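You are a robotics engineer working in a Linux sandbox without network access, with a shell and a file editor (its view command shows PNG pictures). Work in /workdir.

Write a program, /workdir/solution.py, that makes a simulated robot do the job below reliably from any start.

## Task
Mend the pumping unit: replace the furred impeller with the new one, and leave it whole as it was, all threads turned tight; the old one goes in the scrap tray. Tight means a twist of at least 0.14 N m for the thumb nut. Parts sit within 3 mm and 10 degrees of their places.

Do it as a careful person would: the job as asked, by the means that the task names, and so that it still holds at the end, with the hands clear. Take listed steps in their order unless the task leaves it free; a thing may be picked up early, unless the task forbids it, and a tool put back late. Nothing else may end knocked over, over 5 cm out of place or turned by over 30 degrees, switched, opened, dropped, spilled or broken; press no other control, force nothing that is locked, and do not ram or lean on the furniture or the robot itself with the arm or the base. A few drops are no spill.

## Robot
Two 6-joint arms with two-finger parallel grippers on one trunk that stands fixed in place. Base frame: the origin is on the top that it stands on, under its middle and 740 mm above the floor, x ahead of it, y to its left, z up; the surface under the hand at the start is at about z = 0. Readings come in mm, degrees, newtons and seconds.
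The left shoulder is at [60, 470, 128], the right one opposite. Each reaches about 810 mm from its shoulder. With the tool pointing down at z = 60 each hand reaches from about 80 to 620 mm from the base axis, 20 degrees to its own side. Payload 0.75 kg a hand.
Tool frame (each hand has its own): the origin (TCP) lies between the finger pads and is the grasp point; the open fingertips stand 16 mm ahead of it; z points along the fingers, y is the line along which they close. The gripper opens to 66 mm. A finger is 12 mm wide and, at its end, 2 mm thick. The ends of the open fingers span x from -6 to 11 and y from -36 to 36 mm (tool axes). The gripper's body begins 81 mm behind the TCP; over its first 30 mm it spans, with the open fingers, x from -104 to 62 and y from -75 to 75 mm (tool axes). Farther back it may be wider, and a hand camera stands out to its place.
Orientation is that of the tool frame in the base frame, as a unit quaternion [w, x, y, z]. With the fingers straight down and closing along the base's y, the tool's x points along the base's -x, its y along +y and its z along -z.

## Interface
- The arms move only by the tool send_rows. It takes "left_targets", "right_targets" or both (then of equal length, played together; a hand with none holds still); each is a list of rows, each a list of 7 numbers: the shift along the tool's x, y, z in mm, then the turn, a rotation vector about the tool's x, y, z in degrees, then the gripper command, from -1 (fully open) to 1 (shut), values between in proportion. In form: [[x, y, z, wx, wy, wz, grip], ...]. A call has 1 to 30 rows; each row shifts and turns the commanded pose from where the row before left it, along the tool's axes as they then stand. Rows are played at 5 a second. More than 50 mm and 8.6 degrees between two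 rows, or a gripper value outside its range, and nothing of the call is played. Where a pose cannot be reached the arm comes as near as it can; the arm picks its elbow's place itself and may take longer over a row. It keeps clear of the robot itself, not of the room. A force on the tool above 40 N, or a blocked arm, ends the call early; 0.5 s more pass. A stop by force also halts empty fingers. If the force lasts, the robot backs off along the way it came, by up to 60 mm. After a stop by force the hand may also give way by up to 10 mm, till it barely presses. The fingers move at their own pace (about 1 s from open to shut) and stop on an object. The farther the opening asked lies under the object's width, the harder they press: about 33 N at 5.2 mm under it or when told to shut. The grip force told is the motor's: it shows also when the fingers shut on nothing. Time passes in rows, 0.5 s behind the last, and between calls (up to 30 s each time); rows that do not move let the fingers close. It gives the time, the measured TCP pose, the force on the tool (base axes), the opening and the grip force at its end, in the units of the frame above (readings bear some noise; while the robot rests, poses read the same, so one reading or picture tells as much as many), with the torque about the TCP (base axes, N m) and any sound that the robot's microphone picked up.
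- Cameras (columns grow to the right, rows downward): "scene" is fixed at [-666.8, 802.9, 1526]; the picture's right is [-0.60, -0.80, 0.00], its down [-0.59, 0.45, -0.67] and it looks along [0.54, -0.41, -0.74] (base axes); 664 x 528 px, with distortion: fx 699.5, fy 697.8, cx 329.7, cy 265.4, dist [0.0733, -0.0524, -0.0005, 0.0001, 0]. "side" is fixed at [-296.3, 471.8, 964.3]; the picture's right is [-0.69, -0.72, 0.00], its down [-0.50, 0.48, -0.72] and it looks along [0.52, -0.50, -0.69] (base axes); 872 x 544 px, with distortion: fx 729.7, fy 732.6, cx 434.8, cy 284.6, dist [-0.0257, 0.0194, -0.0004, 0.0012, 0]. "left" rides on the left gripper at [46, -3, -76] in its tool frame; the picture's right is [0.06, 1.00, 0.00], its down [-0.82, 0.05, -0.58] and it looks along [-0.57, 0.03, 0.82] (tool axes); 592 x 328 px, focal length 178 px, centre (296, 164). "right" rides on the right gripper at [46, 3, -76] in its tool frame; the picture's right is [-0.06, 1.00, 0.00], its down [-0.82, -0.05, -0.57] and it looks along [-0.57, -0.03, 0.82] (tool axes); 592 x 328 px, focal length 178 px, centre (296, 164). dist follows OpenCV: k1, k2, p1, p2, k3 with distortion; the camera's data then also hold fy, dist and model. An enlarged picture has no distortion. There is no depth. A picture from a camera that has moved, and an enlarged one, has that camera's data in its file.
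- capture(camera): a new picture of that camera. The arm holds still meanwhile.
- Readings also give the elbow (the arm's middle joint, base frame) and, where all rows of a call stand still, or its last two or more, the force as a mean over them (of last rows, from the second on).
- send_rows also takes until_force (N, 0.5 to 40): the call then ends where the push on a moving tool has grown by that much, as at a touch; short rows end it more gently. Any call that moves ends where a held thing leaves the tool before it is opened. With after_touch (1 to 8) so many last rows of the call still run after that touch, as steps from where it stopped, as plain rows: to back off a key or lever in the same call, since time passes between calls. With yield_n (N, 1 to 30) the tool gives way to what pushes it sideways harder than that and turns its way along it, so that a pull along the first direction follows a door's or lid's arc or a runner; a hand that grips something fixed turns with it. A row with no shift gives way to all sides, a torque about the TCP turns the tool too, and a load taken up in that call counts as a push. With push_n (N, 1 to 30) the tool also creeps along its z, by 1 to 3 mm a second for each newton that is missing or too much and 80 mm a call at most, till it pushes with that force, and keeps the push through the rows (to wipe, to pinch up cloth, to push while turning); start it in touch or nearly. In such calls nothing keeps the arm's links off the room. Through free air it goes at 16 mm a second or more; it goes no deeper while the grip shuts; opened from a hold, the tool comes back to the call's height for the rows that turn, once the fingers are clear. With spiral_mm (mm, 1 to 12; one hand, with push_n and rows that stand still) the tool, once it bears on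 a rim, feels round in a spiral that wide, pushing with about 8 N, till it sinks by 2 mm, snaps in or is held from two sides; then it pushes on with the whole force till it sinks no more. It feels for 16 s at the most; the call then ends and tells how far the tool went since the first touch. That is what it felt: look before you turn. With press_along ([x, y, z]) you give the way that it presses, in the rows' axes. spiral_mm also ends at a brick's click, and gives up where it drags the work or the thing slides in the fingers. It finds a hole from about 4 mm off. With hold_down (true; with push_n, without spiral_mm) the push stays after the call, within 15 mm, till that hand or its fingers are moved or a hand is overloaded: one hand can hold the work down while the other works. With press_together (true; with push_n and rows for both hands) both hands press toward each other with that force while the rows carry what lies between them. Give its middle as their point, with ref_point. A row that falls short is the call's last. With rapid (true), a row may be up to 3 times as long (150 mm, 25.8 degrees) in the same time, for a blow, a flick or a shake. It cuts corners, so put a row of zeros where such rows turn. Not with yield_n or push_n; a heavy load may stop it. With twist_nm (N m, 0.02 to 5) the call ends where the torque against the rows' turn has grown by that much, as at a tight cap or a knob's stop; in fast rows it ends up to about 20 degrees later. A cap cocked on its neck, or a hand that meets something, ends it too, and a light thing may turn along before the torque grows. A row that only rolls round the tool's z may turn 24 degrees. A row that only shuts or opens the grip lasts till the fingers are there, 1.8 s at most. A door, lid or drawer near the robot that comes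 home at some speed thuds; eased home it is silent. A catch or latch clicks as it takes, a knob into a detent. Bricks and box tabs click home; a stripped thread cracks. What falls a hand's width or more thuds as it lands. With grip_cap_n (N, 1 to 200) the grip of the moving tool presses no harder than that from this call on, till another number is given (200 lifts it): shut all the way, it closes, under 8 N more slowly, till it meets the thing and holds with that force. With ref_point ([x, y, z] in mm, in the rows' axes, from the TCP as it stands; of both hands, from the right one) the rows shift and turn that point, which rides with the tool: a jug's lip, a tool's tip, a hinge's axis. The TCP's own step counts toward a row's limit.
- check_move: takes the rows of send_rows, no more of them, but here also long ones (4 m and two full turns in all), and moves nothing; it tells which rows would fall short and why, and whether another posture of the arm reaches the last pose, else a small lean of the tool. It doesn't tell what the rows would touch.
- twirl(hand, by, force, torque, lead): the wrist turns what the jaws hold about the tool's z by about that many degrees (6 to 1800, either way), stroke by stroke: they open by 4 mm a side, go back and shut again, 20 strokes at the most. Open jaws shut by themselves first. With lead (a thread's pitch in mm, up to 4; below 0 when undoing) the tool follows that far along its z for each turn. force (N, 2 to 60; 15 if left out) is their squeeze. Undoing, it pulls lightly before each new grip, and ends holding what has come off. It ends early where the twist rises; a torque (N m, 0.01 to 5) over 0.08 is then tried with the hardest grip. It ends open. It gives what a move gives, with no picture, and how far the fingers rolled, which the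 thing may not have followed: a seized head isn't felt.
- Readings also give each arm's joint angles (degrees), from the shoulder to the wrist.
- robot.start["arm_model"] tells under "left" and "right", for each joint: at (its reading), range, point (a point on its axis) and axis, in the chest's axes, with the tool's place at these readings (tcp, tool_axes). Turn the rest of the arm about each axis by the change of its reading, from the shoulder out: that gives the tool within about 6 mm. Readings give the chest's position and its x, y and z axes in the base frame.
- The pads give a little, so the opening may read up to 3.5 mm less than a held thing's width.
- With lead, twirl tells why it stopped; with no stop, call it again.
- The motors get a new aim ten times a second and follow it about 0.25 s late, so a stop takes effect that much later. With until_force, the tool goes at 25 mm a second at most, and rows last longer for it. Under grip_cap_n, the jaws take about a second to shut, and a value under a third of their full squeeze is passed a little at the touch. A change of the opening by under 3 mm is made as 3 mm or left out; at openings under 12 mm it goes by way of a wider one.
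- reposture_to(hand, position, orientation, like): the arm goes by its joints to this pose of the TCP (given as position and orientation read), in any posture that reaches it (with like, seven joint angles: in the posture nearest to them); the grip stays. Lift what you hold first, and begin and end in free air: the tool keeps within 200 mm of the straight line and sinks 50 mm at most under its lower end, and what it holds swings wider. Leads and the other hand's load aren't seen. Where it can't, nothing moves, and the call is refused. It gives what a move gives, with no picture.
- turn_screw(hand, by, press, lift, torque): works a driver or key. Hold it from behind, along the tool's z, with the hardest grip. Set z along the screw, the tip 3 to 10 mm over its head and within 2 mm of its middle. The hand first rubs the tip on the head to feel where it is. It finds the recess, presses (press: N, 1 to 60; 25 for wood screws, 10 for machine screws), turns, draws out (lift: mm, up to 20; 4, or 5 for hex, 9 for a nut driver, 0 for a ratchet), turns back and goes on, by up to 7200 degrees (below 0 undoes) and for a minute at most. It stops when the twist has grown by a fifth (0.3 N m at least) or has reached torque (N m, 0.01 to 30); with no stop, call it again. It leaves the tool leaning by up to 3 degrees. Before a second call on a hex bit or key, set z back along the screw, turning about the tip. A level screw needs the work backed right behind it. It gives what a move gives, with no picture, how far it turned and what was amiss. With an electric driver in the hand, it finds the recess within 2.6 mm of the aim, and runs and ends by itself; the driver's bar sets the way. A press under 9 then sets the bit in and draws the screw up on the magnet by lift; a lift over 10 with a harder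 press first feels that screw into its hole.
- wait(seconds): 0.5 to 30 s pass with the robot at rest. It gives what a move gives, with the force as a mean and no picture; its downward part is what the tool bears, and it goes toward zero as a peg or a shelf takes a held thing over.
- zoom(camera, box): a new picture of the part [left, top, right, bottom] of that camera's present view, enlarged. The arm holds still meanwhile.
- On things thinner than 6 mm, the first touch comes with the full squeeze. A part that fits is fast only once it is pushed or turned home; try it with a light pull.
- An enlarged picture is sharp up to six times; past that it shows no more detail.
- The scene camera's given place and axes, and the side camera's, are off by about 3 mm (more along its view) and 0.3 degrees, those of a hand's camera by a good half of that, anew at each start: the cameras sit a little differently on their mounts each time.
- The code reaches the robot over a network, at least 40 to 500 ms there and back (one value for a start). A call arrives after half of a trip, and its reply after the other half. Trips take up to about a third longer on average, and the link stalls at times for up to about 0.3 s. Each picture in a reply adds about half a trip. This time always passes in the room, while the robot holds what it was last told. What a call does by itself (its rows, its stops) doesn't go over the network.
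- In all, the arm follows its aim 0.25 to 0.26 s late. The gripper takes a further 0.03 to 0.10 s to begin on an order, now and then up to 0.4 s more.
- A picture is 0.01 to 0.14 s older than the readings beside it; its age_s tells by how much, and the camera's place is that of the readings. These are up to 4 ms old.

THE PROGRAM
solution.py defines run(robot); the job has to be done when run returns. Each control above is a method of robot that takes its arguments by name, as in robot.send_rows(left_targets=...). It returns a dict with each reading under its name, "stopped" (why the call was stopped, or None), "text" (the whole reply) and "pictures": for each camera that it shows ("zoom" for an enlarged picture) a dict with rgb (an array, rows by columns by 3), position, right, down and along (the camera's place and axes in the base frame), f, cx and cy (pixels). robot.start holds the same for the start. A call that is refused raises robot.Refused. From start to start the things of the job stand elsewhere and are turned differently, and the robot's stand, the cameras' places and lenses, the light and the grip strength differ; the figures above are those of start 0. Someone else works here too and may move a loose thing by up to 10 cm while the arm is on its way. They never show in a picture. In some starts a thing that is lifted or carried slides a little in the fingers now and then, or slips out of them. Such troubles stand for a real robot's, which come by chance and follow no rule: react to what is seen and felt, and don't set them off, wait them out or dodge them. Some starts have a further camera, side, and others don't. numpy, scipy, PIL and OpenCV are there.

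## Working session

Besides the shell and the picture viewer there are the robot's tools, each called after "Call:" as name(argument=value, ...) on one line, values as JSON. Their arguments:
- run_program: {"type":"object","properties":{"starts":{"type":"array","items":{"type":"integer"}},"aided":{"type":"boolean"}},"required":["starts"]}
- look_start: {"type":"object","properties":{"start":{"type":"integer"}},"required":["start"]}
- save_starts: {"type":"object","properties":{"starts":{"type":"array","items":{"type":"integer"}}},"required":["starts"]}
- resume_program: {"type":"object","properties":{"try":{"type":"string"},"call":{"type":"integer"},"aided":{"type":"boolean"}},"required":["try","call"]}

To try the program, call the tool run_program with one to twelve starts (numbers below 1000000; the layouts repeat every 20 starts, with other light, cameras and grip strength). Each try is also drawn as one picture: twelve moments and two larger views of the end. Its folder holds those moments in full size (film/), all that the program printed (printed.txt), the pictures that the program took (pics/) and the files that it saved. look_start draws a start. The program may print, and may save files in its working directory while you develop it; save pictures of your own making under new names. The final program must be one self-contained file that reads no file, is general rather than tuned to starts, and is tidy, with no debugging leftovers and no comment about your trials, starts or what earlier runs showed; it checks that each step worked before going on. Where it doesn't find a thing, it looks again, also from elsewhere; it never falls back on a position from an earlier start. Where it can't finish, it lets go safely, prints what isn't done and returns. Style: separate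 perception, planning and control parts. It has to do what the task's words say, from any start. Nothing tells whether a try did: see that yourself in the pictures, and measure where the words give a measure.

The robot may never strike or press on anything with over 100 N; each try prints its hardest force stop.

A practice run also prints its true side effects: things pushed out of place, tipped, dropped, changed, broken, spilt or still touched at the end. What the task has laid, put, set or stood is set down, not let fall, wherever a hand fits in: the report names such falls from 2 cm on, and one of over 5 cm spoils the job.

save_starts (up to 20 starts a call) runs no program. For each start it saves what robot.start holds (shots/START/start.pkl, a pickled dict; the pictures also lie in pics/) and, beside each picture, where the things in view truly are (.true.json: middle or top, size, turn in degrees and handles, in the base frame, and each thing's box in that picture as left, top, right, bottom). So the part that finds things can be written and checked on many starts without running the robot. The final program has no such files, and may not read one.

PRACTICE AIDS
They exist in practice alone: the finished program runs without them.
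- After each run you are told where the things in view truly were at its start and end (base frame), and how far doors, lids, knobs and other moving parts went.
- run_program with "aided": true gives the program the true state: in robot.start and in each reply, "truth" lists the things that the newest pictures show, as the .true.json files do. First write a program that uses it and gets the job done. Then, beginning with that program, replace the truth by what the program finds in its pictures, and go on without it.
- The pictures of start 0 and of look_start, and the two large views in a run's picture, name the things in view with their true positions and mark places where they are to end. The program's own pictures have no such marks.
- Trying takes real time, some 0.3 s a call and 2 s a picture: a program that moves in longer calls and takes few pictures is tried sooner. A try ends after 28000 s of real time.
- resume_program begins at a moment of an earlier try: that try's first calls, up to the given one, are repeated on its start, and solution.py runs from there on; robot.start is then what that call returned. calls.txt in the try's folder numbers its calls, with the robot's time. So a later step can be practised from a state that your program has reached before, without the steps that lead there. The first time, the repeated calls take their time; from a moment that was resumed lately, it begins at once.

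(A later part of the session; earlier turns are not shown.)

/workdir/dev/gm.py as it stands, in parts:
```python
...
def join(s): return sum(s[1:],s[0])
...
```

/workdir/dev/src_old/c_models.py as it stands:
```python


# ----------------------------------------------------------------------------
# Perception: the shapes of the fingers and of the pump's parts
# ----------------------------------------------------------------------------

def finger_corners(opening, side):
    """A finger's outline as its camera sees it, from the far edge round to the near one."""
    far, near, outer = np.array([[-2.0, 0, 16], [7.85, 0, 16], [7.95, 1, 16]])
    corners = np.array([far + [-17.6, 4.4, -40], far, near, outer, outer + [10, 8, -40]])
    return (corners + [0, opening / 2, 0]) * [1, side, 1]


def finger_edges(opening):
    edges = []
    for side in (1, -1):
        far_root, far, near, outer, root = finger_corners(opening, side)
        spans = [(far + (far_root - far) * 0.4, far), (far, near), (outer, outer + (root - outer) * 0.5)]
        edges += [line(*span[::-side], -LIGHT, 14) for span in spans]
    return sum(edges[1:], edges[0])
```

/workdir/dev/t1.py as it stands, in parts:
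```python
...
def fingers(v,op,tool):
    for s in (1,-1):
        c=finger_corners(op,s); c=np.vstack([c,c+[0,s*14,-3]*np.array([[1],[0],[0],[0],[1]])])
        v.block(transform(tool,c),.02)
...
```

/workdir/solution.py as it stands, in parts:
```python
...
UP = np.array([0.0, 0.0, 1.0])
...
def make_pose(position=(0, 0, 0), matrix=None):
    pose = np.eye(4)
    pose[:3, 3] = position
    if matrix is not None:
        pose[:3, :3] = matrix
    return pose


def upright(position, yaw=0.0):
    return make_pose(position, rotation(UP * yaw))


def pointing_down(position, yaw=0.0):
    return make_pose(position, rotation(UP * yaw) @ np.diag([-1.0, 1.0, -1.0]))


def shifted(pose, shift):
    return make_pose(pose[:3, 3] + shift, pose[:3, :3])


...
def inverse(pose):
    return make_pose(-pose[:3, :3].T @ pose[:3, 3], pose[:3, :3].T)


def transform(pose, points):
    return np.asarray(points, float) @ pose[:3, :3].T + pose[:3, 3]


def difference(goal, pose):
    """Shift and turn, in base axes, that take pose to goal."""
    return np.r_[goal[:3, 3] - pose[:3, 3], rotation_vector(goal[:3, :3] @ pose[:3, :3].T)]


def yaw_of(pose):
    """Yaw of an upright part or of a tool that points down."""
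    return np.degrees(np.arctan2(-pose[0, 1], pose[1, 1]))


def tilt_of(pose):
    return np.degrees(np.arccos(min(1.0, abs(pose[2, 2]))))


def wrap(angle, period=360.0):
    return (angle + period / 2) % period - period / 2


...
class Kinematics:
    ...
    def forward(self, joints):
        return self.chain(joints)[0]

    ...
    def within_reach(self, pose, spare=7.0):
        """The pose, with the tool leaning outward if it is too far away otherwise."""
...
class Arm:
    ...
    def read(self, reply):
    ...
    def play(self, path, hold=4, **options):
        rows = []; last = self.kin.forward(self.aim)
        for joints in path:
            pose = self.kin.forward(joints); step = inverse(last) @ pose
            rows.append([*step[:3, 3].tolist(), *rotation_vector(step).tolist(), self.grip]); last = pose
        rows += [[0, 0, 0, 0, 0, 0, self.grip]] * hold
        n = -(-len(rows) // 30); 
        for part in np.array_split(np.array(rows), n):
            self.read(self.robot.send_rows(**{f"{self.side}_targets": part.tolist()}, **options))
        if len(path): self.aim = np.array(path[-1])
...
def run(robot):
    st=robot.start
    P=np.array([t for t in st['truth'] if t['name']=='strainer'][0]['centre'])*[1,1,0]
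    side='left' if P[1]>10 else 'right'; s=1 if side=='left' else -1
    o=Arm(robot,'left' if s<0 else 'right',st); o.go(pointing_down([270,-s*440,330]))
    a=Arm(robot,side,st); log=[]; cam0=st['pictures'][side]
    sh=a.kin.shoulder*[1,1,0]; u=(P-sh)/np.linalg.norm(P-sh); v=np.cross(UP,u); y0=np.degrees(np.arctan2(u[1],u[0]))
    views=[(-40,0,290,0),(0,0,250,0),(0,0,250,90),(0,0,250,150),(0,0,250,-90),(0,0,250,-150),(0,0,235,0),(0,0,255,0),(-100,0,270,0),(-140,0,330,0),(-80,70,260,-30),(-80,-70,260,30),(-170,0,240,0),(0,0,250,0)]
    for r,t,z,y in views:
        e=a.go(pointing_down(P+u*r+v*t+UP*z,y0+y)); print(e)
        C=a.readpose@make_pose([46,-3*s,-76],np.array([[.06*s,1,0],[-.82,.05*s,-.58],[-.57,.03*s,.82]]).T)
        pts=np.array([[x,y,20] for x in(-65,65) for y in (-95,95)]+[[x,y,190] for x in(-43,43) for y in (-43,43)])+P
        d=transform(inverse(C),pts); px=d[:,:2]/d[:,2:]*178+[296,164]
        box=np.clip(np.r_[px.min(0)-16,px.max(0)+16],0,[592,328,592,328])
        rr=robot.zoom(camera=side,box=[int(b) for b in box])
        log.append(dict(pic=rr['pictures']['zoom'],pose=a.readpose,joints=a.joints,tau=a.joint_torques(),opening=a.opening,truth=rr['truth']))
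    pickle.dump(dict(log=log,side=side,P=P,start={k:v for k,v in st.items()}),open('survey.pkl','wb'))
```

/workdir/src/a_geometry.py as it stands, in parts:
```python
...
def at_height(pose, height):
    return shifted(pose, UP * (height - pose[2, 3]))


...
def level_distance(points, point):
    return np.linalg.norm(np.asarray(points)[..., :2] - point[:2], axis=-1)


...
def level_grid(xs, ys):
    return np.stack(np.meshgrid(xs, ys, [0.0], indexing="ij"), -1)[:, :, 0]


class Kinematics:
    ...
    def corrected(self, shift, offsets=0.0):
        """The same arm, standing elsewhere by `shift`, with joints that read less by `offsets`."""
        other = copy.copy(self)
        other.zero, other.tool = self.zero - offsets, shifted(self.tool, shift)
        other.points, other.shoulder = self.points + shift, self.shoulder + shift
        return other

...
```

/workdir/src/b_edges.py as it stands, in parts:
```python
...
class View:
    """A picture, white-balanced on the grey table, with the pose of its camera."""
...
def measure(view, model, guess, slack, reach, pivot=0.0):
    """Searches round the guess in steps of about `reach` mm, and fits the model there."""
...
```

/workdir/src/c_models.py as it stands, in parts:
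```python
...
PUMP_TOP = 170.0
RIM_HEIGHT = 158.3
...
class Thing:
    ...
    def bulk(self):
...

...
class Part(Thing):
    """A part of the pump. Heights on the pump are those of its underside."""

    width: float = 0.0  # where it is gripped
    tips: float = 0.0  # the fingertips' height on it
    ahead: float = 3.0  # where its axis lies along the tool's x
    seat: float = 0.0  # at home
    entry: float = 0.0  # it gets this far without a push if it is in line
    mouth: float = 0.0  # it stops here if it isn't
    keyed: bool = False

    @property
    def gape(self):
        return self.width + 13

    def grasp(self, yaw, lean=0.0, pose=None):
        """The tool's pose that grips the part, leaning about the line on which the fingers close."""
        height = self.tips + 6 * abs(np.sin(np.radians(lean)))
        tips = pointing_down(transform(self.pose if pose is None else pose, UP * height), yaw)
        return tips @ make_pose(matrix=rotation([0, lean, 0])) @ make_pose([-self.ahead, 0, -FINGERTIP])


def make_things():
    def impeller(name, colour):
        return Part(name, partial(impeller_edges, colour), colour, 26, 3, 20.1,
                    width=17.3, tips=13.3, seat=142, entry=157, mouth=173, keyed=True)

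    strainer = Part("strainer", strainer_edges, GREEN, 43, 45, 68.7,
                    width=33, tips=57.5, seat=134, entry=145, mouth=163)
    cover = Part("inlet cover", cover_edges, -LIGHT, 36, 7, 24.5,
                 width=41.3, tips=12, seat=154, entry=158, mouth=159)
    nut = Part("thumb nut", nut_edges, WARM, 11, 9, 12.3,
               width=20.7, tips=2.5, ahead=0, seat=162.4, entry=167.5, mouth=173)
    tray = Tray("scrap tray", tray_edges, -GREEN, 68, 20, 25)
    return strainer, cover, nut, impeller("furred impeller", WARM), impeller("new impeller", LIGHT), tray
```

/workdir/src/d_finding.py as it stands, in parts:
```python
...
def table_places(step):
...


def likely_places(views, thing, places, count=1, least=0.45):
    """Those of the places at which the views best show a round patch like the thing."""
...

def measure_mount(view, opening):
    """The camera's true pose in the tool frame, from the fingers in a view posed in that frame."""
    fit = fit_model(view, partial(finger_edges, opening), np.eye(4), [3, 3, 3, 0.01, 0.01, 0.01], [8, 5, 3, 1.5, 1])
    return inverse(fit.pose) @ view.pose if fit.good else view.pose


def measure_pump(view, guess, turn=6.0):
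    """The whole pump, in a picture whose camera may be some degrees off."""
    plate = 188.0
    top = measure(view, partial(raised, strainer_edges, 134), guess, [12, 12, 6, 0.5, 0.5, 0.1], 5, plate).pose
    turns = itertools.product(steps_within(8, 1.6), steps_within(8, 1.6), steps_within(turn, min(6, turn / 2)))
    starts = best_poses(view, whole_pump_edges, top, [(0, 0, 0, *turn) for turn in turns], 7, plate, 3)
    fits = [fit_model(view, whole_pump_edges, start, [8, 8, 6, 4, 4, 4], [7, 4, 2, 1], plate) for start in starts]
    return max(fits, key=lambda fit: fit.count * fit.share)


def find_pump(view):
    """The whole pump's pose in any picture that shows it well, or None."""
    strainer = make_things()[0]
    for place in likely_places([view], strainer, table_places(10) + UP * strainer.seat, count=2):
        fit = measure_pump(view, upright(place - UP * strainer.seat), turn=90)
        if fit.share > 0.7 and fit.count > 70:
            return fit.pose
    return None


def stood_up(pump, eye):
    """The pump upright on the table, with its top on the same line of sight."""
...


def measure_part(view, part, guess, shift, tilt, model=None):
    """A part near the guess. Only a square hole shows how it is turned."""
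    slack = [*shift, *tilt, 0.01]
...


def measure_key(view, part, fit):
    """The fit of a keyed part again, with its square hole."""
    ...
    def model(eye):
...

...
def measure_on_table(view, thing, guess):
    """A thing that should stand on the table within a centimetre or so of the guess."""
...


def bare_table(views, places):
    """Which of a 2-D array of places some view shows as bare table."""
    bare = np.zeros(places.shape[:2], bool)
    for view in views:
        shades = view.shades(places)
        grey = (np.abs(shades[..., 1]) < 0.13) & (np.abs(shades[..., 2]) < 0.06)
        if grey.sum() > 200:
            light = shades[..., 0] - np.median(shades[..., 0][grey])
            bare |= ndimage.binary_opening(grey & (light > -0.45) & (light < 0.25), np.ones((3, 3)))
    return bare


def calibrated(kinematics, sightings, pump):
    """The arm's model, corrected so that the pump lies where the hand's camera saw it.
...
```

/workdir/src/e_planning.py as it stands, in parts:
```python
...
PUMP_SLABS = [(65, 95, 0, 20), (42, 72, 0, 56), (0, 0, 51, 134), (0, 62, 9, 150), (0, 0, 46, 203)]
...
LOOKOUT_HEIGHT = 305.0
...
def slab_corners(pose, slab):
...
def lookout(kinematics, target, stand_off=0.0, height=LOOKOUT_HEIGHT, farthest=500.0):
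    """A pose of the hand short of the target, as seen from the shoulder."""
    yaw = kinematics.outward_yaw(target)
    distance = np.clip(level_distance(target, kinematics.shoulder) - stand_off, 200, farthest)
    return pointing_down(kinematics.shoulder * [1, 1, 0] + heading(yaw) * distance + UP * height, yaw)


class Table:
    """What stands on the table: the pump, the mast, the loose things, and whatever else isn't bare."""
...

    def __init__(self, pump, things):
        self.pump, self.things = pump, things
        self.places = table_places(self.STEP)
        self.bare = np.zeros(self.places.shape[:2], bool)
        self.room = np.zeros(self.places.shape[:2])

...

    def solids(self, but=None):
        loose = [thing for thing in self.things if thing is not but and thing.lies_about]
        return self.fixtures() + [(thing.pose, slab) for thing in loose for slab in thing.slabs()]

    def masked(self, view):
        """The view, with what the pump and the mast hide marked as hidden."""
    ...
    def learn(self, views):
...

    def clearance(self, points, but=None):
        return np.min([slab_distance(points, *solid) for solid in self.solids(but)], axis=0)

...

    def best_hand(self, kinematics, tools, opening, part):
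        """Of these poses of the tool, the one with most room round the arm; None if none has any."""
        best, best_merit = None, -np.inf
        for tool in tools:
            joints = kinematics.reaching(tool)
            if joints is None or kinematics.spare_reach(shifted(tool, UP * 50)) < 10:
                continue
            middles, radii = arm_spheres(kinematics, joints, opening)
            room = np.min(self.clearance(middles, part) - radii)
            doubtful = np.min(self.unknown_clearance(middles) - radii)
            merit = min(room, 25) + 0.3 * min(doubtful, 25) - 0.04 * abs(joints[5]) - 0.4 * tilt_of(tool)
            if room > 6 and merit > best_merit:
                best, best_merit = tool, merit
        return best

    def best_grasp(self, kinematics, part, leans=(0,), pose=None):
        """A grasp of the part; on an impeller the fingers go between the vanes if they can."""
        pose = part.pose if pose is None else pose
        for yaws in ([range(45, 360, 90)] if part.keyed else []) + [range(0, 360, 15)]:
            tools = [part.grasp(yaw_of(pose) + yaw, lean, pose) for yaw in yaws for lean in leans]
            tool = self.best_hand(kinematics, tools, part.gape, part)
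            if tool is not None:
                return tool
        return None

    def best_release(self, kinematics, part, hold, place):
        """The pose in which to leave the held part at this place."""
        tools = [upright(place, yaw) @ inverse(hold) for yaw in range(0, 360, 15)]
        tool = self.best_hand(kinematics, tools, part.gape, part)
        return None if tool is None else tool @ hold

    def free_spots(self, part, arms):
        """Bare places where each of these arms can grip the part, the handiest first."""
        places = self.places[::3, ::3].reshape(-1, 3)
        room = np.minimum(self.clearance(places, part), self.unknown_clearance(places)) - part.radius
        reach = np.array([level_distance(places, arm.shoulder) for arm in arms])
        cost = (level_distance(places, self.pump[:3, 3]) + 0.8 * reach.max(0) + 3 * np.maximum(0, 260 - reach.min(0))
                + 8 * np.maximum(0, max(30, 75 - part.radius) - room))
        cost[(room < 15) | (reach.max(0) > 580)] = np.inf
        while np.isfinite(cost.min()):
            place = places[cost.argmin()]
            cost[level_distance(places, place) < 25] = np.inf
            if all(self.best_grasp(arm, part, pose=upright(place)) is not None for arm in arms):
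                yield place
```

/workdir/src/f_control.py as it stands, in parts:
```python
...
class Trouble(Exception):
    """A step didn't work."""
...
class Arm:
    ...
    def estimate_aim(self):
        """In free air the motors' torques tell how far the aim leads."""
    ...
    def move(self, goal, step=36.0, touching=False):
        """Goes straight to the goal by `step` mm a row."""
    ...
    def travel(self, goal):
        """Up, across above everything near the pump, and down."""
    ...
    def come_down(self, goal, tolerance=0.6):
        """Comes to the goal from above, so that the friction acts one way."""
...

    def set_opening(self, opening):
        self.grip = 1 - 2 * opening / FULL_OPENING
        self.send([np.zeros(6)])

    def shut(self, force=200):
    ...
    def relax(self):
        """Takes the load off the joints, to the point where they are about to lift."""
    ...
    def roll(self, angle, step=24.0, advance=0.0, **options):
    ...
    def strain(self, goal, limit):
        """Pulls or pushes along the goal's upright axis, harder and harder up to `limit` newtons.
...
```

```bash
cd /workdir; cat > src/g_job.py <<'E'


# ----------------------------------------------------------------------------
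# Control: looking about, and handling loose things
# ----------------------------------------------------------------------------

HOVER = 22.0
LEANS = (0, 8, -8, 16, -16, 24, -24)


class Bench:
    """Both arms and what they know of the table. The main arm is the one nearer to the pump."""

    def __init__(self, robot, things):
        self.robot = robot
        self.arms = [Arm(robot, side) for side in ("right", "left")]
        self.things = things
        self.table = self.main = self.helper = None
        self.sightings = {arm: [] for arm in self.arms}
        self.views = []

    @property
    def pump(self):
        return self.table.pump

    def rest(self, arm):
        goal = pointing_down([230, arm.nominal.shoulder[1], 330])
        if np.linalg.norm(difference(goal, arm.pose)[:3]) > 30:
            arm.move(at_height(arm.pose, max(arm.pose[2, 3], LOOKOUT_HEIGHT)))
            arm.move(goal)

    def use(self, arm):
        for other in self.arms:
            if other is not arm:
                self.rest(other)
        return arm

    def arm_for(self, place):
        if level_distance(place, self.main.model.shoulder) < 560:
            return self.main
        return min(self.arms, key=lambda arm: level_distance(place, arm.model.shoulder))

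    def fixed_views(self):
        cameras = [camera for camera in ("scene", "side") if camera in self.robot.start["pictures"]]
        return [View(self.robot.capture(camera=camera)["pictures"][camera]) for camera in cameras]

    # The pump, and the arms' own errors

    def survey(self):
        for arm in self.arms:
            self.rest(arm)
        self.views = self.fixed_views()
        self.table = Table(self.locate_pump(), self.things)
        toward_right = self.pump[:3, 3] - [0, 25, 0]
        self.main, self.helper = sorted(self.arms, key=lambda arm: level_distance(toward_right, arm.model.shoulder))
        self.views += self.calibrate(self.helper) + self.calibrate(self.main)
        self.table.learn(self.views)

    def locate_pump(self):
        def views():
            yield from self.views
            for x, arm in itertools.product((250, 120, 380), self.arms):
                self.use(arm).move(lookout(arm.model, np.array([x, 0, 0]), 180, 340))
                yield arm.look()

        for view in views():
            pump = find_pump(view)
            if pump is not None:
                return stood_up(pump, view.eye)
        raise Trouble("the pump is nowhere to be seen")

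    def add_sighting(self, arm, seen):
        if abs(wrap(yaw_of(seen) - yaw_of(self.pump))) > 90:
            seen = seen @ upright((0, 0, 0), 180)
        self.sightings[arm].append((arm.joints, inverse(arm.pose) @ seen))
        arm.model = calibrated(arm.nominal, self.sightings[arm], self.pump)

    def calibrate(self, arm):
        """Corrects the arm's model by looks at the whole pump, and returns their views."""
        looks = []
        for stand_off, height, farthest in ((170, 330, 450), (90, 290, 480), (30, 255, 490), (130, 270, 470), (60, 310, 460)):
            self.use(arm).move(lookout(arm.model, self.pump[:3, 3], stand_off, height, farthest))
            view = arm.look()
            looks.append((view, arm.joints))
            seen = find_pump(view)
            if seen is not None:
                self.add_sighting(arm, seen)
            if len(self.sightings[arm]) == 3:
                break
        if not self.sightings[arm]:
            raise Trouble(f"the {arm.side} hand can't see the pump")
        for view, joints in looks:
            view.pose = arm.model.forward(joints) @ arm.mount
        return [view for view, _ in looks]

    def sight_open_pump(self):
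        """Corrects the main arm's model so that it is exact over the shaft."""
        arm, top = self.main, make_pose(UP * PUMP_TOP)
        view = arm.look(np.vstack([slab_corners(self.pump, slab) for slab in (PUMP_SLABS[0], (0, 0, 40, RIM_HEIGHT))]))
        fit = measure(view, open_pump_edges, self.pump, [2, 2, 2, 1, 1, 1], 2.5, PUMP_TOP)
        if not fit.good:
            raise Trouble("the open pump doesn't look as it should")
        self.add_sighting(arm, fit.pose)
        arm.model = arm.model.corrected((self.pump @ top - arm.pose @ self.sightings[arm][-1][1] @ top)[:3, 3])

    # Loose things

    def find(self, thing, arm=None):
        """Looks where the thing was last seen, then where pictures suggest it is, then all over."""
        def places():
            if thing.pose is not None:
                yield thing.place * [1, 1, 0]
                self.views = self.fixed_views()
            views = [self.table.masked(view) for view in self.views]
            yield from likely_places(views, thing, self.table.open_places(thing), count=3)
            yield from level_grid([140, 300], [0, -220, 220, -380, 380]).reshape(-1, 3)

        for place in places():
            if self.look_for(self.use(arm or self.arm_for(place)), thing, place):
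                return
        raise Trouble(f"the {thing.name} is nowhere to be seen")

    def look_for(self, arm, thing, place):
        arm.travel(lookout(arm.model, place))
        view = arm.look()
        places = self.table.open_places(thing)
        places = places[level_distance(places, place) < 200]
        for spot in likely_places([self.table.masked(view)], thing, places, count=3):
            guess = upright(spot, 0 if thing.pose is None else yaw_of(thing.pose))
            fit = measure_on_table(arm.look(transform(guess, thing.bulk()), thing.radius / 2 + 8), thing, guess)
            if fit.good:
                thing.pose = upright(fit.pose[:3, 3] * [1, 1, 0], yaw_of(fit.pose))
                self.table.learn([view])
                return True
        return False

    def hover(self, arm, part, tool):
        arm.set_opening(part.gape)
        arm.travel(shifted(tool, UP * (part.height - part.tips + HOVER)))

    def grip(self, arm, part, tool, force=200):
        arm.come_down(tool)
        arm.shut(min(force, part.squeeze))
        if abs(arm.opening - part.width) > 3:
            arm.set_opening(part.gape)
            raise Trouble(f"the fingers missed the {part.name}")
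        arm.held, arm.hold = part, inverse(arm.pose) @ part.pose

    def pick_up(self, arm, part, leans=(0,)):
        """Takes a part from the table, after a last look at it from close by."""
        tool = self.table.best_grasp(arm.model, part, leans)
        if tool is None:
            raise Trouble(f"there is no room to grip the {part.name}")
        self.hover(self.use(arm), part, tool)
        view = arm.look(transform(part.pose, part.bulk()))
        fit = measure_part(view, part, part.pose, [3, 3, 2], [0.5, 0.5])
        if not fit.good:
            raise Trouble(f"the {part.name} isn't where it was")
        shift = fit.pose[:3, 3] - part.place
        part.pose = shifted(part.pose, shift)
        self.grip(arm, part, shifted(tool, shift))
        arm.hold[1, 3] = 0
        arm.move(shifted(arm.pose, UP * 30), step=8)

    def measure_hold(self, arm):
        """Sees how the part lies in the fingers."""
        part, guess = arm.held, arm.pose @ arm.hold
        view = arm.look(transform(guess, part.bulk()))
        fit = measure_held(view, part, guess, arm.pose)
        if fit.good:
            arm.hold = inverse(arm.pose) @ fit.pose
        return fit.good

    def let_go(self, arm):
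        part, pose = arm.held, arm.pose @ arm.hold
        arm.relax()
        arm.held, part.pose = None, upright(pose[:3, 3], yaw_of(pose))
        arm.set_opening(part.gape)
        arm.move(shifted(arm.pose, UP * (part.height - part.tips + HOVER)), step=8)

    def set_down(self, arm, pose):
        """Stands the held part in this pose; tells whether it got there."""
        arm.travel(shifted(pose, UP * 35) @ inverse(arm.hold))
        self.measure_hold(arm)
        tool = pose @ inverse(arm.hold)
        arm.move(shifted(tool, UP * 4), step=7)
        arm.move(shifted(tool, UP * -3), step=2, touching=True)
        if arm.pose[2, 3] > tool[2, 3] + 5:
            arm.move(shifted(tool, UP * 35), step=8)
            return False
        self.let_go(arm)
        return True

    def park(self, arm, users):
        """Stands the held part on a bare spot from which each of the users can take it."""
        part = arm.held
        for place in itertools.islice(self.table.free_spots(part, [user.model for user in users]), 12):
            pose = self.table.best_release(arm.model, part, arm.hold, place)
            if pose is not None and self.set_down(arm, pose):
                return
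        raise Trouble(f"there is no room to set the {part.name} down")

    def fetch(self, part):
        """Gets a part from the table into the main hand, by way of a better spot if need be."""
        self.find(part)
        if self.table.best_grasp(self.main.model, part) is None:
            able = [arm for arm in (self.main, self.helper) if self.table.best_grasp(arm.model, part, LEANS) is not None]
            if not able:
                raise Trouble(f"the {part.name} is out of reach")
            self.pick_up(able[0], part, LEANS)
            self.park(able[0], {able[0], self.main})
            self.find(part)
        self.pick_up(self.main, part)


# ----------------------------------------------------------------------------
# Control: the repair
# ----------------------------------------------------------------------------

WRIST_SWING = 160.0
STROKE_LEAD = 0.71  # mm that the nut travels in one stroke
TIGHT = 0.2  # N m, beyond the wrist's own friction
SEARCH = [(0, 0, 0), (0, 0, 0), (1.2, 0, 3), (-1.2, 0, -3), (0, 1.2, -3), (0, -1.2, 3), (2.2, 0, 6), (-2.2, 0, -6)]


class Repair:
    def __init__(self, robot):
        things = make_things()
        self.strainer, self.cover, self.nut, self.old, self.new, self.tray = things
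        self.bench = Bench(robot, things)
        self.key_yaw = None  # of the shaft's square

    @property
    def arm(self):
        return self.bench.main

    def steps(self):
        return [
            ("look the table over", self.survey),
            ("take off the strainer", partial(self.remove, self.strainer)),
            ("take off the inlet cover", partial(self.remove, self.cover)),
            ("take off the thumb nut", partial(self.remove, self.nut)),
            ("put the furred impeller in the scrap tray", self.scrap),
            ("fit the new impeller", partial(self.refit, self.new)),
            ("screw the thumb nut tight", partial(self.refit, self.nut)),
            ("put on the inlet cover", partial(self.refit, self.cover)),
            ("put on the strainer", partial(self.refit, self.strainer)),
        ]

    def survey(self):
        self.bench.survey()
        for part in (self.strainer, self.cover, self.nut, self.old):
            part.pose = self.on_pump(part.seat)
        self.bench.find(self.tray)
        self.bench.find(self.new)

    def on_pump(self, height, yaw=None):
        return upright(self.bench.pump[:3, 3] + UP * height, yaw_of(self.bench.pump) if yaw is None else yaw)

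    def outward_yaw(self, like=None):
        """The tool's yaw over the pump with the wrist least rolled, up to quarter turns from `like`."""
        yaw = self.arm.model.outward_yaw(self.bench.pump[:3, 3])
        return yaw if like is None else yaw + wrap(like - yaw, 90)

    # Taking apart

    def remove(self, part):
        self.take_off(part)
        self.bench.park(self.arm, [self.arm])

    def take_off(self, part):
        bench, arm = self.bench, self.bench.use(self.arm)
        bench.hover(arm, part, part.grasp(self.outward_yaw()))
        if part is self.nut:
            bench.sight_open_pump()
            self.unscrew()
        elif part.keyed:
            bench.sight_open_pump()
            self.key_yaw = self.measure_shaft()
            part.pose = self.on_pump(part.place[2], self.key_yaw)
            tool = part.grasp(self.outward_yaw(self.key_yaw + 45))
            bench.hover(arm, part, tool)
            bench.grip(arm, part, tool)
        else:
            bench.grip(arm, part, part.grasp(self.outward_yaw()))
        gripped = arm.pose
        arm.move(shifted(gripped, UP * 8), step=2, touching=True)
        if arm.pose[2, 3] < gripped[2, 3] + 4:
            if not arm.strain(shifted(gripped, UP * (part.entry - part.place[2])), 36):
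                raise Trouble(f"the {part.name} doesn't come off")
            arm.estimate_aim()
        arm.move(at_height(gripped, max(arm.pose[2, 3], gripped[2, 3] + part.mouth + 8 - part.place[2])), step=5)

    def measure_shaft(self):
        view = self.arm.look(transform(self.old.pose, self.old.bulk()))
        return yaw_of(self.bench.pump)

    def regrip_nut(self, height, wrist, force=200):
        arm, nut = self.arm, self.nut
        if arm.held:
            arm.held = None
            arm.relax()
            arm.set_opening(nut.gape)
        arm.roll(wrist - arm.joints[5])
        arm.estimate_aim()
        nut.pose = self.on_pump(height)
        self.bench.grip(arm, nut, nut.grasp(yaw_of(arm.pose)), force)

    def unscrew(self):
        arm, nut = self.arm, self.nut
        for stroke in range(14):
            height = min(nut.seat + stroke * STROKE_LEAD, nut.entry - 2)
            self.regrip_nut(height, WRIST_SWING)
            if stroke == 0:
                arm.roll(-30, step=4)
            arm.roll(-WRIST_SWING - arm.joints[5], advance=-STROKE_LEAD)
            if height > nut.entry - 4.5:
                before = arm.pose
                arm.move(shifted(before, UP * 5), step=2, touching=True)
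                if arm.pose[2, 3] > before[2, 3] + 2.8:
                    return
        raise Trouble("the thumb nut doesn't come off")

    def scrap(self):
        bench, old, tray = self.bench, self.old, self.tray
        self.take_off(old)
        arm = self.arm
        if bench.table.best_release(arm.model, old, arm.hold, tray.place + UP * tray.floor, tray) is None:
            bench.park(arm, bench.arms)
            arm = bench.helper
            bench.find(old, arm)
            bench.pick_up(arm, old, LEANS)
        bench.find(tray, arm)
        pose = bench.table.best_release(arm.model, old, arm.hold, tray.place + UP * tray.floor, tray)
        if pose is None or not bench.set_down(arm, pose):
            raise Trouble("the hand can't get into the scrap tray")

    # Putting together

    def refit(self, part):
        self.bench.fetch(part)
        tool = self.enter(part)
        if part is self.nut:
            self.screw_on()
        else:
            self.press_home(part, tool)
        self.bench.let_go(self.arm)
        self.check_seat(part)

    def home_yaw(self, part):
        """How the held part is to be turned on the pump."""
        in_hand = yaw_of(self.arm.pose @ self.arm.hold) - yaw_of(self.arm.pose)
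        if part.keyed:
            return self.outward_yaw(self.key_yaw - in_hand) + in_hand
        return self.outward_yaw() + in_hand if part is self.nut else yaw_of(self.bench.pump)

    def enter(self, part):
        """Lowers the held part into line with the shaft; returns the tool's pose for its seat."""
        arm = self.arm
        for x, y, turn in SEARCH:
            arm.travel(self.on_pump(part.mouth + 8, self.home_yaw(part)) @ inverse(arm.hold))
            self.bench.measure_hold(arm)
            tool = shifted(self.on_pump(part.seat, self.home_yaw(part) + turn), [x, y, 0]) @ inverse(arm.hold)
            arm.come_down(shifted(tool, UP * (part.mouth + 2 - part.seat)), 0.4)
            arm.move(shifted(tool, UP * (part.entry - 6 - part.seat)), step=2, touching=True)
            if (arm.pose @ arm.hold)[2, 3] < part.entry:
                return tool
            arm.move(shifted(tool, UP * (part.mouth + 8 - part.seat)), step=4)
        raise Trouble(f"the {part.name} doesn't go on")

    def press_home(self, part, tool):
        arm = self.arm
        if not part.keyed:
            arm.move(shifted(tool, UP * -4), step=3, touching=True)
        if arm.pose[2, 3] > tool[2, 3] + 1.5:
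            arm.strain(shifted(tool, UP * -10), 30)

    def screw_on(self):
        arm, nut = self.arm, self.nut
        idle = []
        for stroke in range(12):
            self.regrip_nut(max(nut.entry - 2.3 - stroke * STROKE_LEAD, nut.seat), -WRIST_SWING, force=22)
            advance = STROKE_LEAD * (2 if stroke == 0 else 1)
            if arm.roll(2 * WRIST_SWING, step=8, advance=advance, twist_nm=0.1):
                break
            idle.append(arm.twist)
        else:
            raise Trouble("the thumb nut doesn't take the thread")
        for _ in range(4):
            self.regrip_nut(nut.seat, -60)
            if self.tighten(np.median(idle or [0.05]) + TIGHT):
                return
        raise Trouble("the thumb nut doesn't get tight")

    def tighten(self, twist):
        """Turns the gripped nut in small steps till the wrist works with this twist, or the fingers slip."""
        arm, start, readings = self.arm, self.arm.pose, [0.0]
        while arm.joints[5] < WRIST_SWING and level_distance(arm.pose[:3, 3], start[:3, 3]) < 1.5:
            arm.roll(2.5)
            readings.append(arm.twist)
            if np.mean(readings[-2:]) > twist:
                return True
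        return False

    def check_seat(self, part):
        seat = self.on_pump(part.seat, yaw_of(part.pose))
        fit = measure_part(self.arm.look(transform(seat, part.bulk())), part, seat, [2, 2, 3], [3, 3])
        part.pose = seat


def run(robot):
    repair = Repair(robot)
    for name, step in repair.steps():
        step()
    for arm in repair.bench.arms:
        repair.bench.rest(arm)
E
python3 - <<'E'
p='/workdir/src/e_planning.py'; s=open(p).read()
s=s.replace('''    def solids(self, but=None):
        loose = [thing for thing in self.things if thing is not but and thing.lies_about]''','''    def solids(self, but=()):
        loose = [thing for thing in self.things if thing not in but and thing.lies_about]''')
s=s.replace("def clearance(self, points, but=None)","def clearance(self, points, but=())")
s=s.replace('''    def best_hand(self, kinematics, tools, opening, part):''','''    def open_places(self, thing):
        """Where a thing may stand."""
        places = table_places(max(4.0, thing.radius / 4)).reshape(-1, 3)
        return places[self.clearance(places, but=self.things) > 0.7 * thing.radius]

    def best_hand(self, kinematics, tools, opening, but):''')
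s=s.replace("self.clearance(middles, part)","self.clearance(middles, but)")
s=s.replace("tool = self.best_hand(kinematics, tools, part.gape, part)\n            if","tool = self.best_hand(kinematics, tools, part.gape, [part])\n            if")
s=s.replace("def best_release(self, kinematics, part, hold, place):","def best_release(self, kinematics, part, hold, place, container=None):")
s=s.replace("tools, part.gape, part)","tools, part.gape, [part, container])")
s=s.replace("self.clearance(places, part)","self.clearance(places, [part])")
open(p,'w').write(s)
p='/workdir/src/c_models.py'; s=open(p).read()
s=s.replace('''    seat: float = 0.0  # at home
    entry: float = 0.0  # it gets this far without a push if it is in line
    mouth: float = 0.0  # it stops here if it isn't
''','''    squeeze: float = 200.0
    seat: float = 0.0  # at home
    entry: float = 0.0  # it gets below this without a push if it is in line
    mouth: float = 0.0  # it is clear of the pump above this
''')
s=s.replace("seat=142, entry=157, mouth=173","seat=142, entry=159, mouth=173")
s=s.replace("width=33, tips=57.5, seat=134, entry=145, mouth=163","width=33, tips=57.5, squeeze=25, seat=134, entry=145, mouth=179")
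s=s.replace("width=41.3, tips=12, seat=154, entry=158, mouth=159","width=41.3, tips=12, squeeze=25, seat=154, entry=156.5, mouth=163")
s=s.replace("seat=162.4, entry=167.5, mouth=173","seat=162.4, entry=170, mouth=173")
open(p,'w').write(s)
p='/workdir/src/d_finding.py'; s=open(p).read()
s=s.replace('''def bare_table(views''','''def measure_held(view, part, guess, tool):
    """A part between the fingers, where it may have slid or swung in their plane."""
    turn = upright((0, 0, 0), yaw_of(tool) - yaw_of(guess))
    fit = measure_part(view, part, guess @ turn, [2, 0.7, 1.5], [1, 3])
    fit.pose = fit.pose @ inverse(turn)
    return measure_key(view, part, fit) if part.keyed and fit.good else fit


def bare_table(views''')
open(p,'w').write(s)
E
cat > dev/hooks.py <<'E'


# ---- development hooks (not part of the final program) ----
import pickle, time, traceback, sys, os
np.set_printoptions(precision=1, suppress=True, linewidth=170)
LOG = open('log.txt', 'w'); REC = []; STATE = dict(n=0, t=0, truth={}, depth=0, fits=[])
def log(*a): print(f"{STATE['n']:4d} {STATE['t']:6.1f}", ' ' * STATE['depth'], *a, file=LOG, flush=True)
class Spy:
    def __init__(s, robot): s.r = robot; s.start = robot.start; s.Refused = robot.Refused; s.keep('start', {}, robot.start)
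    def keep(s, name, k, r):
        r2 = dict(r); r2['pictures'] = {c: {**p, 'rgb': cv2.imencode('.png', p['rgb'])[1]} for c, p in r['pictures'].items()}
        REC.append((name, k, r2)); STATE['t'] = r.get('t', STATE['t'])
        if r['pictures']: STATE['truth'] = {t['name']: t for t in r.get('truth', [])}; STATE['pic'] = STATE['n']
    def __getattr__(s, name):
        def call(**k):
            r = getattr(s.r, name)(**k); STATE['n'] += 1; s.keep(name, k, r)
            extra = [l for l in r['text'].split('\n') if not l.startswith(('right_', 'left_', 'chest', 't:', 'left joints', 'right joints'))] if name == 'send_rows' else []
            if extra: log('!!', ' | '.join(extra)[:300])
            return r
        return call
def brief(x):
    if isinstance(x, np.ndarray) and x.shape == (4, 4): return f"<{x[0,3]:.1f} {x[1,3]:.1f} {x[2,3]:.1f} y{yaw_of(x):.1f} t{tilt_of(x):.1f}>"
    if isinstance(x, Fit): return f"{brief(x.pose)} {x.share:.2f}/{x.count}"
    if isinstance(x, Thing): return x.name
    if isinstance(x, Arm): return x.side
    if isinstance(x, (float, np.floating)): return f'{x:.2f}'
    if isinstance(x, (int, str, bool, type(None), np.ndarray, np.bool_)): return str(x)
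    return '.'
def trace(cls, names, after=None):
    for name in names:
        if not hasattr(cls, name): continue
        def wrapper(self, *a, _f=getattr(cls, name), _n=name, **k):
            if not after: log(_n, *map(brief, a)); STATE['depth'] += 1
            try: r = _f(self, *a, **k)
            except Exception as e:
                log(_n, 'raised', repr(e)); raise
            finally:
                if not after: STATE['depth'] -= 1
            if after: log(_n, after(self, a, r))
            return r
        setattr(cls, name, wrapper)
def armstate(arm, a, r):
    e = f"err {-difference(arm.model.within_reach(a[0]), arm.pose)}" if a and isinstance(a[0], np.ndarray) and a[0].shape == (4, 4) else ' '.join(map(brief, a))
    return f"{arm.side[0]} {e} at {brief(arm.pose)} F{arm.force} tw {arm.twist:.2f} o {arm.opening:.1f} q6 {arm.joints[5]:.0f} {'' if r is None else r}"
trace(Arm, ['move', 'centre', 'shut', 'relax', 'roll', 'strain', 'set_opening'], armstate)
trace(Bench, [n for n, f in vars(Bench).items() if callable(f) and n not in ('__init__', 'use', 'arm_for', 'rest')])
trace(Repair, [n for n, f in vars(Repair).items() if callable(f) and n not in ('__init__', 'on_pump', 'outward_yaw', 'home_yaw', 'steps')])
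def true_of(name):
    t = STATE['truth'].get(name)
    return '' if t is None else f"TRUE {t['centre'][:2]} z{t['foot_top_z'][0]} y{t['yaw']} t{t['tilt']}"
def spy_fit(name):
    f = globals()[name]
    def wrapper(view, *a, **k):
        STATE['in'] = STATE.get('in', 0) + 1
        try: r = f(view, *a, **k)
        finally: STATE['in'] -= 1
        if not STATE['in']:
            thing = a[0] if a and isinstance(a[0], Thing) else None
            log('*', name, *map(brief, a[:2]), '->', brief(r), true_of(thing.name if thing else 'strainer'))
            STATE['fits'].append(dict(fn=name, n=STATE.get('pic'), cam=view.pose.copy(), f=view.focal, thing=thing and thing.name, args=[x for x in a if isinstance(x, (np.ndarray, list, float))],
                pose=getattr(r, 'pose', r), share=getattr(r, 'share', 1), truth=STATE['truth'], blocked=np.packbits(view.blocked), fingers=STATE.get('fingers')))
        return r
    globals()[name] = wrapper
for _n in [n for n in list(globals()) if n.startswith('measure') and n != 'measure_mount'] + ['find_pump']: spy_fit(_n)
_look = Arm.look
def look(self, *a, **k):
    STATE['fingers'] = (self.pose, self.opening); return _look(self, *a, **k)
Arm.look = look
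_run = run
def run(robot):
    t0 = time.time()
    try: _run(Spy(robot))
    except Exception: log(traceback.format_exc()); print(traceback.format_exc()[-600:])
    finally:
        pickle.dump(dict(rec=REC, fits=STATE['fits']), open('rec.pkl', 'wb'))
        print('calls', STATE['n'], 'sim', STATE['t'], 'real', round(time.time() - t0), 'cpu', round(time.process_time()))
E
cat > dev/build.sh <<'E'
#!/bin/bash
cd /workdir; cat src/*.py > solution.py; [ "$1" = dev ] && cat dev/hooks.py >> solution.py; python3 -m py_compile solution.py && wc -l solution.py
E
chmod +x dev/build.sh; dev/build.sh dev; python3 -m pyflakes solution.py 2>&1 | head
```

```text
1622 solution.py
python3.13: No module named pyflakes
```

Call:
run_program(starts=[0], aided=true)

```text
start 0: the program ran to its end; ended at 432 s after 228 calls; force stops 0; side effects: none; picture: runs/030_start0/film.png
truly, at the start (base frame, mm): new impeller middle [332.0, -177.0, 11.0], turned -7.0 degrees; inlet cover middle [250.0, 0.0, 166.0], turned -90.0 degrees; strainer middle [250.0, 0.0, 168.0], turned -90.0 degrees; scrap top [282.0, -312.0, 4.0], turned -79.0 degrees; leaflet middle [431.0, 332.0, 133.0], turned -85.0 degrees; scrap tray middle [282.0, -312.0, 13.0], turned -79.0 degrees
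truly, at the end (base frame, mm): new impeller middle [419.0, -198.0, 11.0], turned -7.0 degrees; thumb nut middle [390.0, -92.0, 7.0], turned 172.0 degrees; inlet cover middle [117.0, -64.0, 12.0], turned 180.0 degrees; strainer middle [163.0, -170.0, 34.0], turned -89.0 degrees; furred impeller middle [283.0, -311.0, 15.0], turned -88.0 degrees; scrap top [283.0, -312.0, 4.0], turned -79.0 degrees; scrap tray middle [283.0, -312.0, 13.0], turned -79.0 degrees; leaflet middle [431.0, 332.0, 133.0], turned -85.0 degrees
       ~~^^^^^^^^^^^^^^^
  File "solution.py", line 1471, in refit
    self.bench.fetch(part)
    ~~~~~~~~~~~~~~~~^^^^^^
  File "solution.py", line 1580, in wrapper
    try: r = _f(self, *a, **k)
             ~~^^^^^^^^^^^^^^^
  File "solution.py", line 1343, in fetch
    self.pick_up(self.main, part)
    ~~~~~~~~~~~~^^^^^^^^^^^^^^^^^
  File "solution.py", line 1580, in wrapper
    try: r = _f(self, *a, **k)
             ~~^^^^^^^^^^^^^^^
  File "solution.py", line 1288, in pick_up
    raise Trouble(f"the {part.name} isn't where it was")
<run_path>.Trouble: the new impeller isn't where it was

calls 228 sim 431.9 real 452 cpu 14
```

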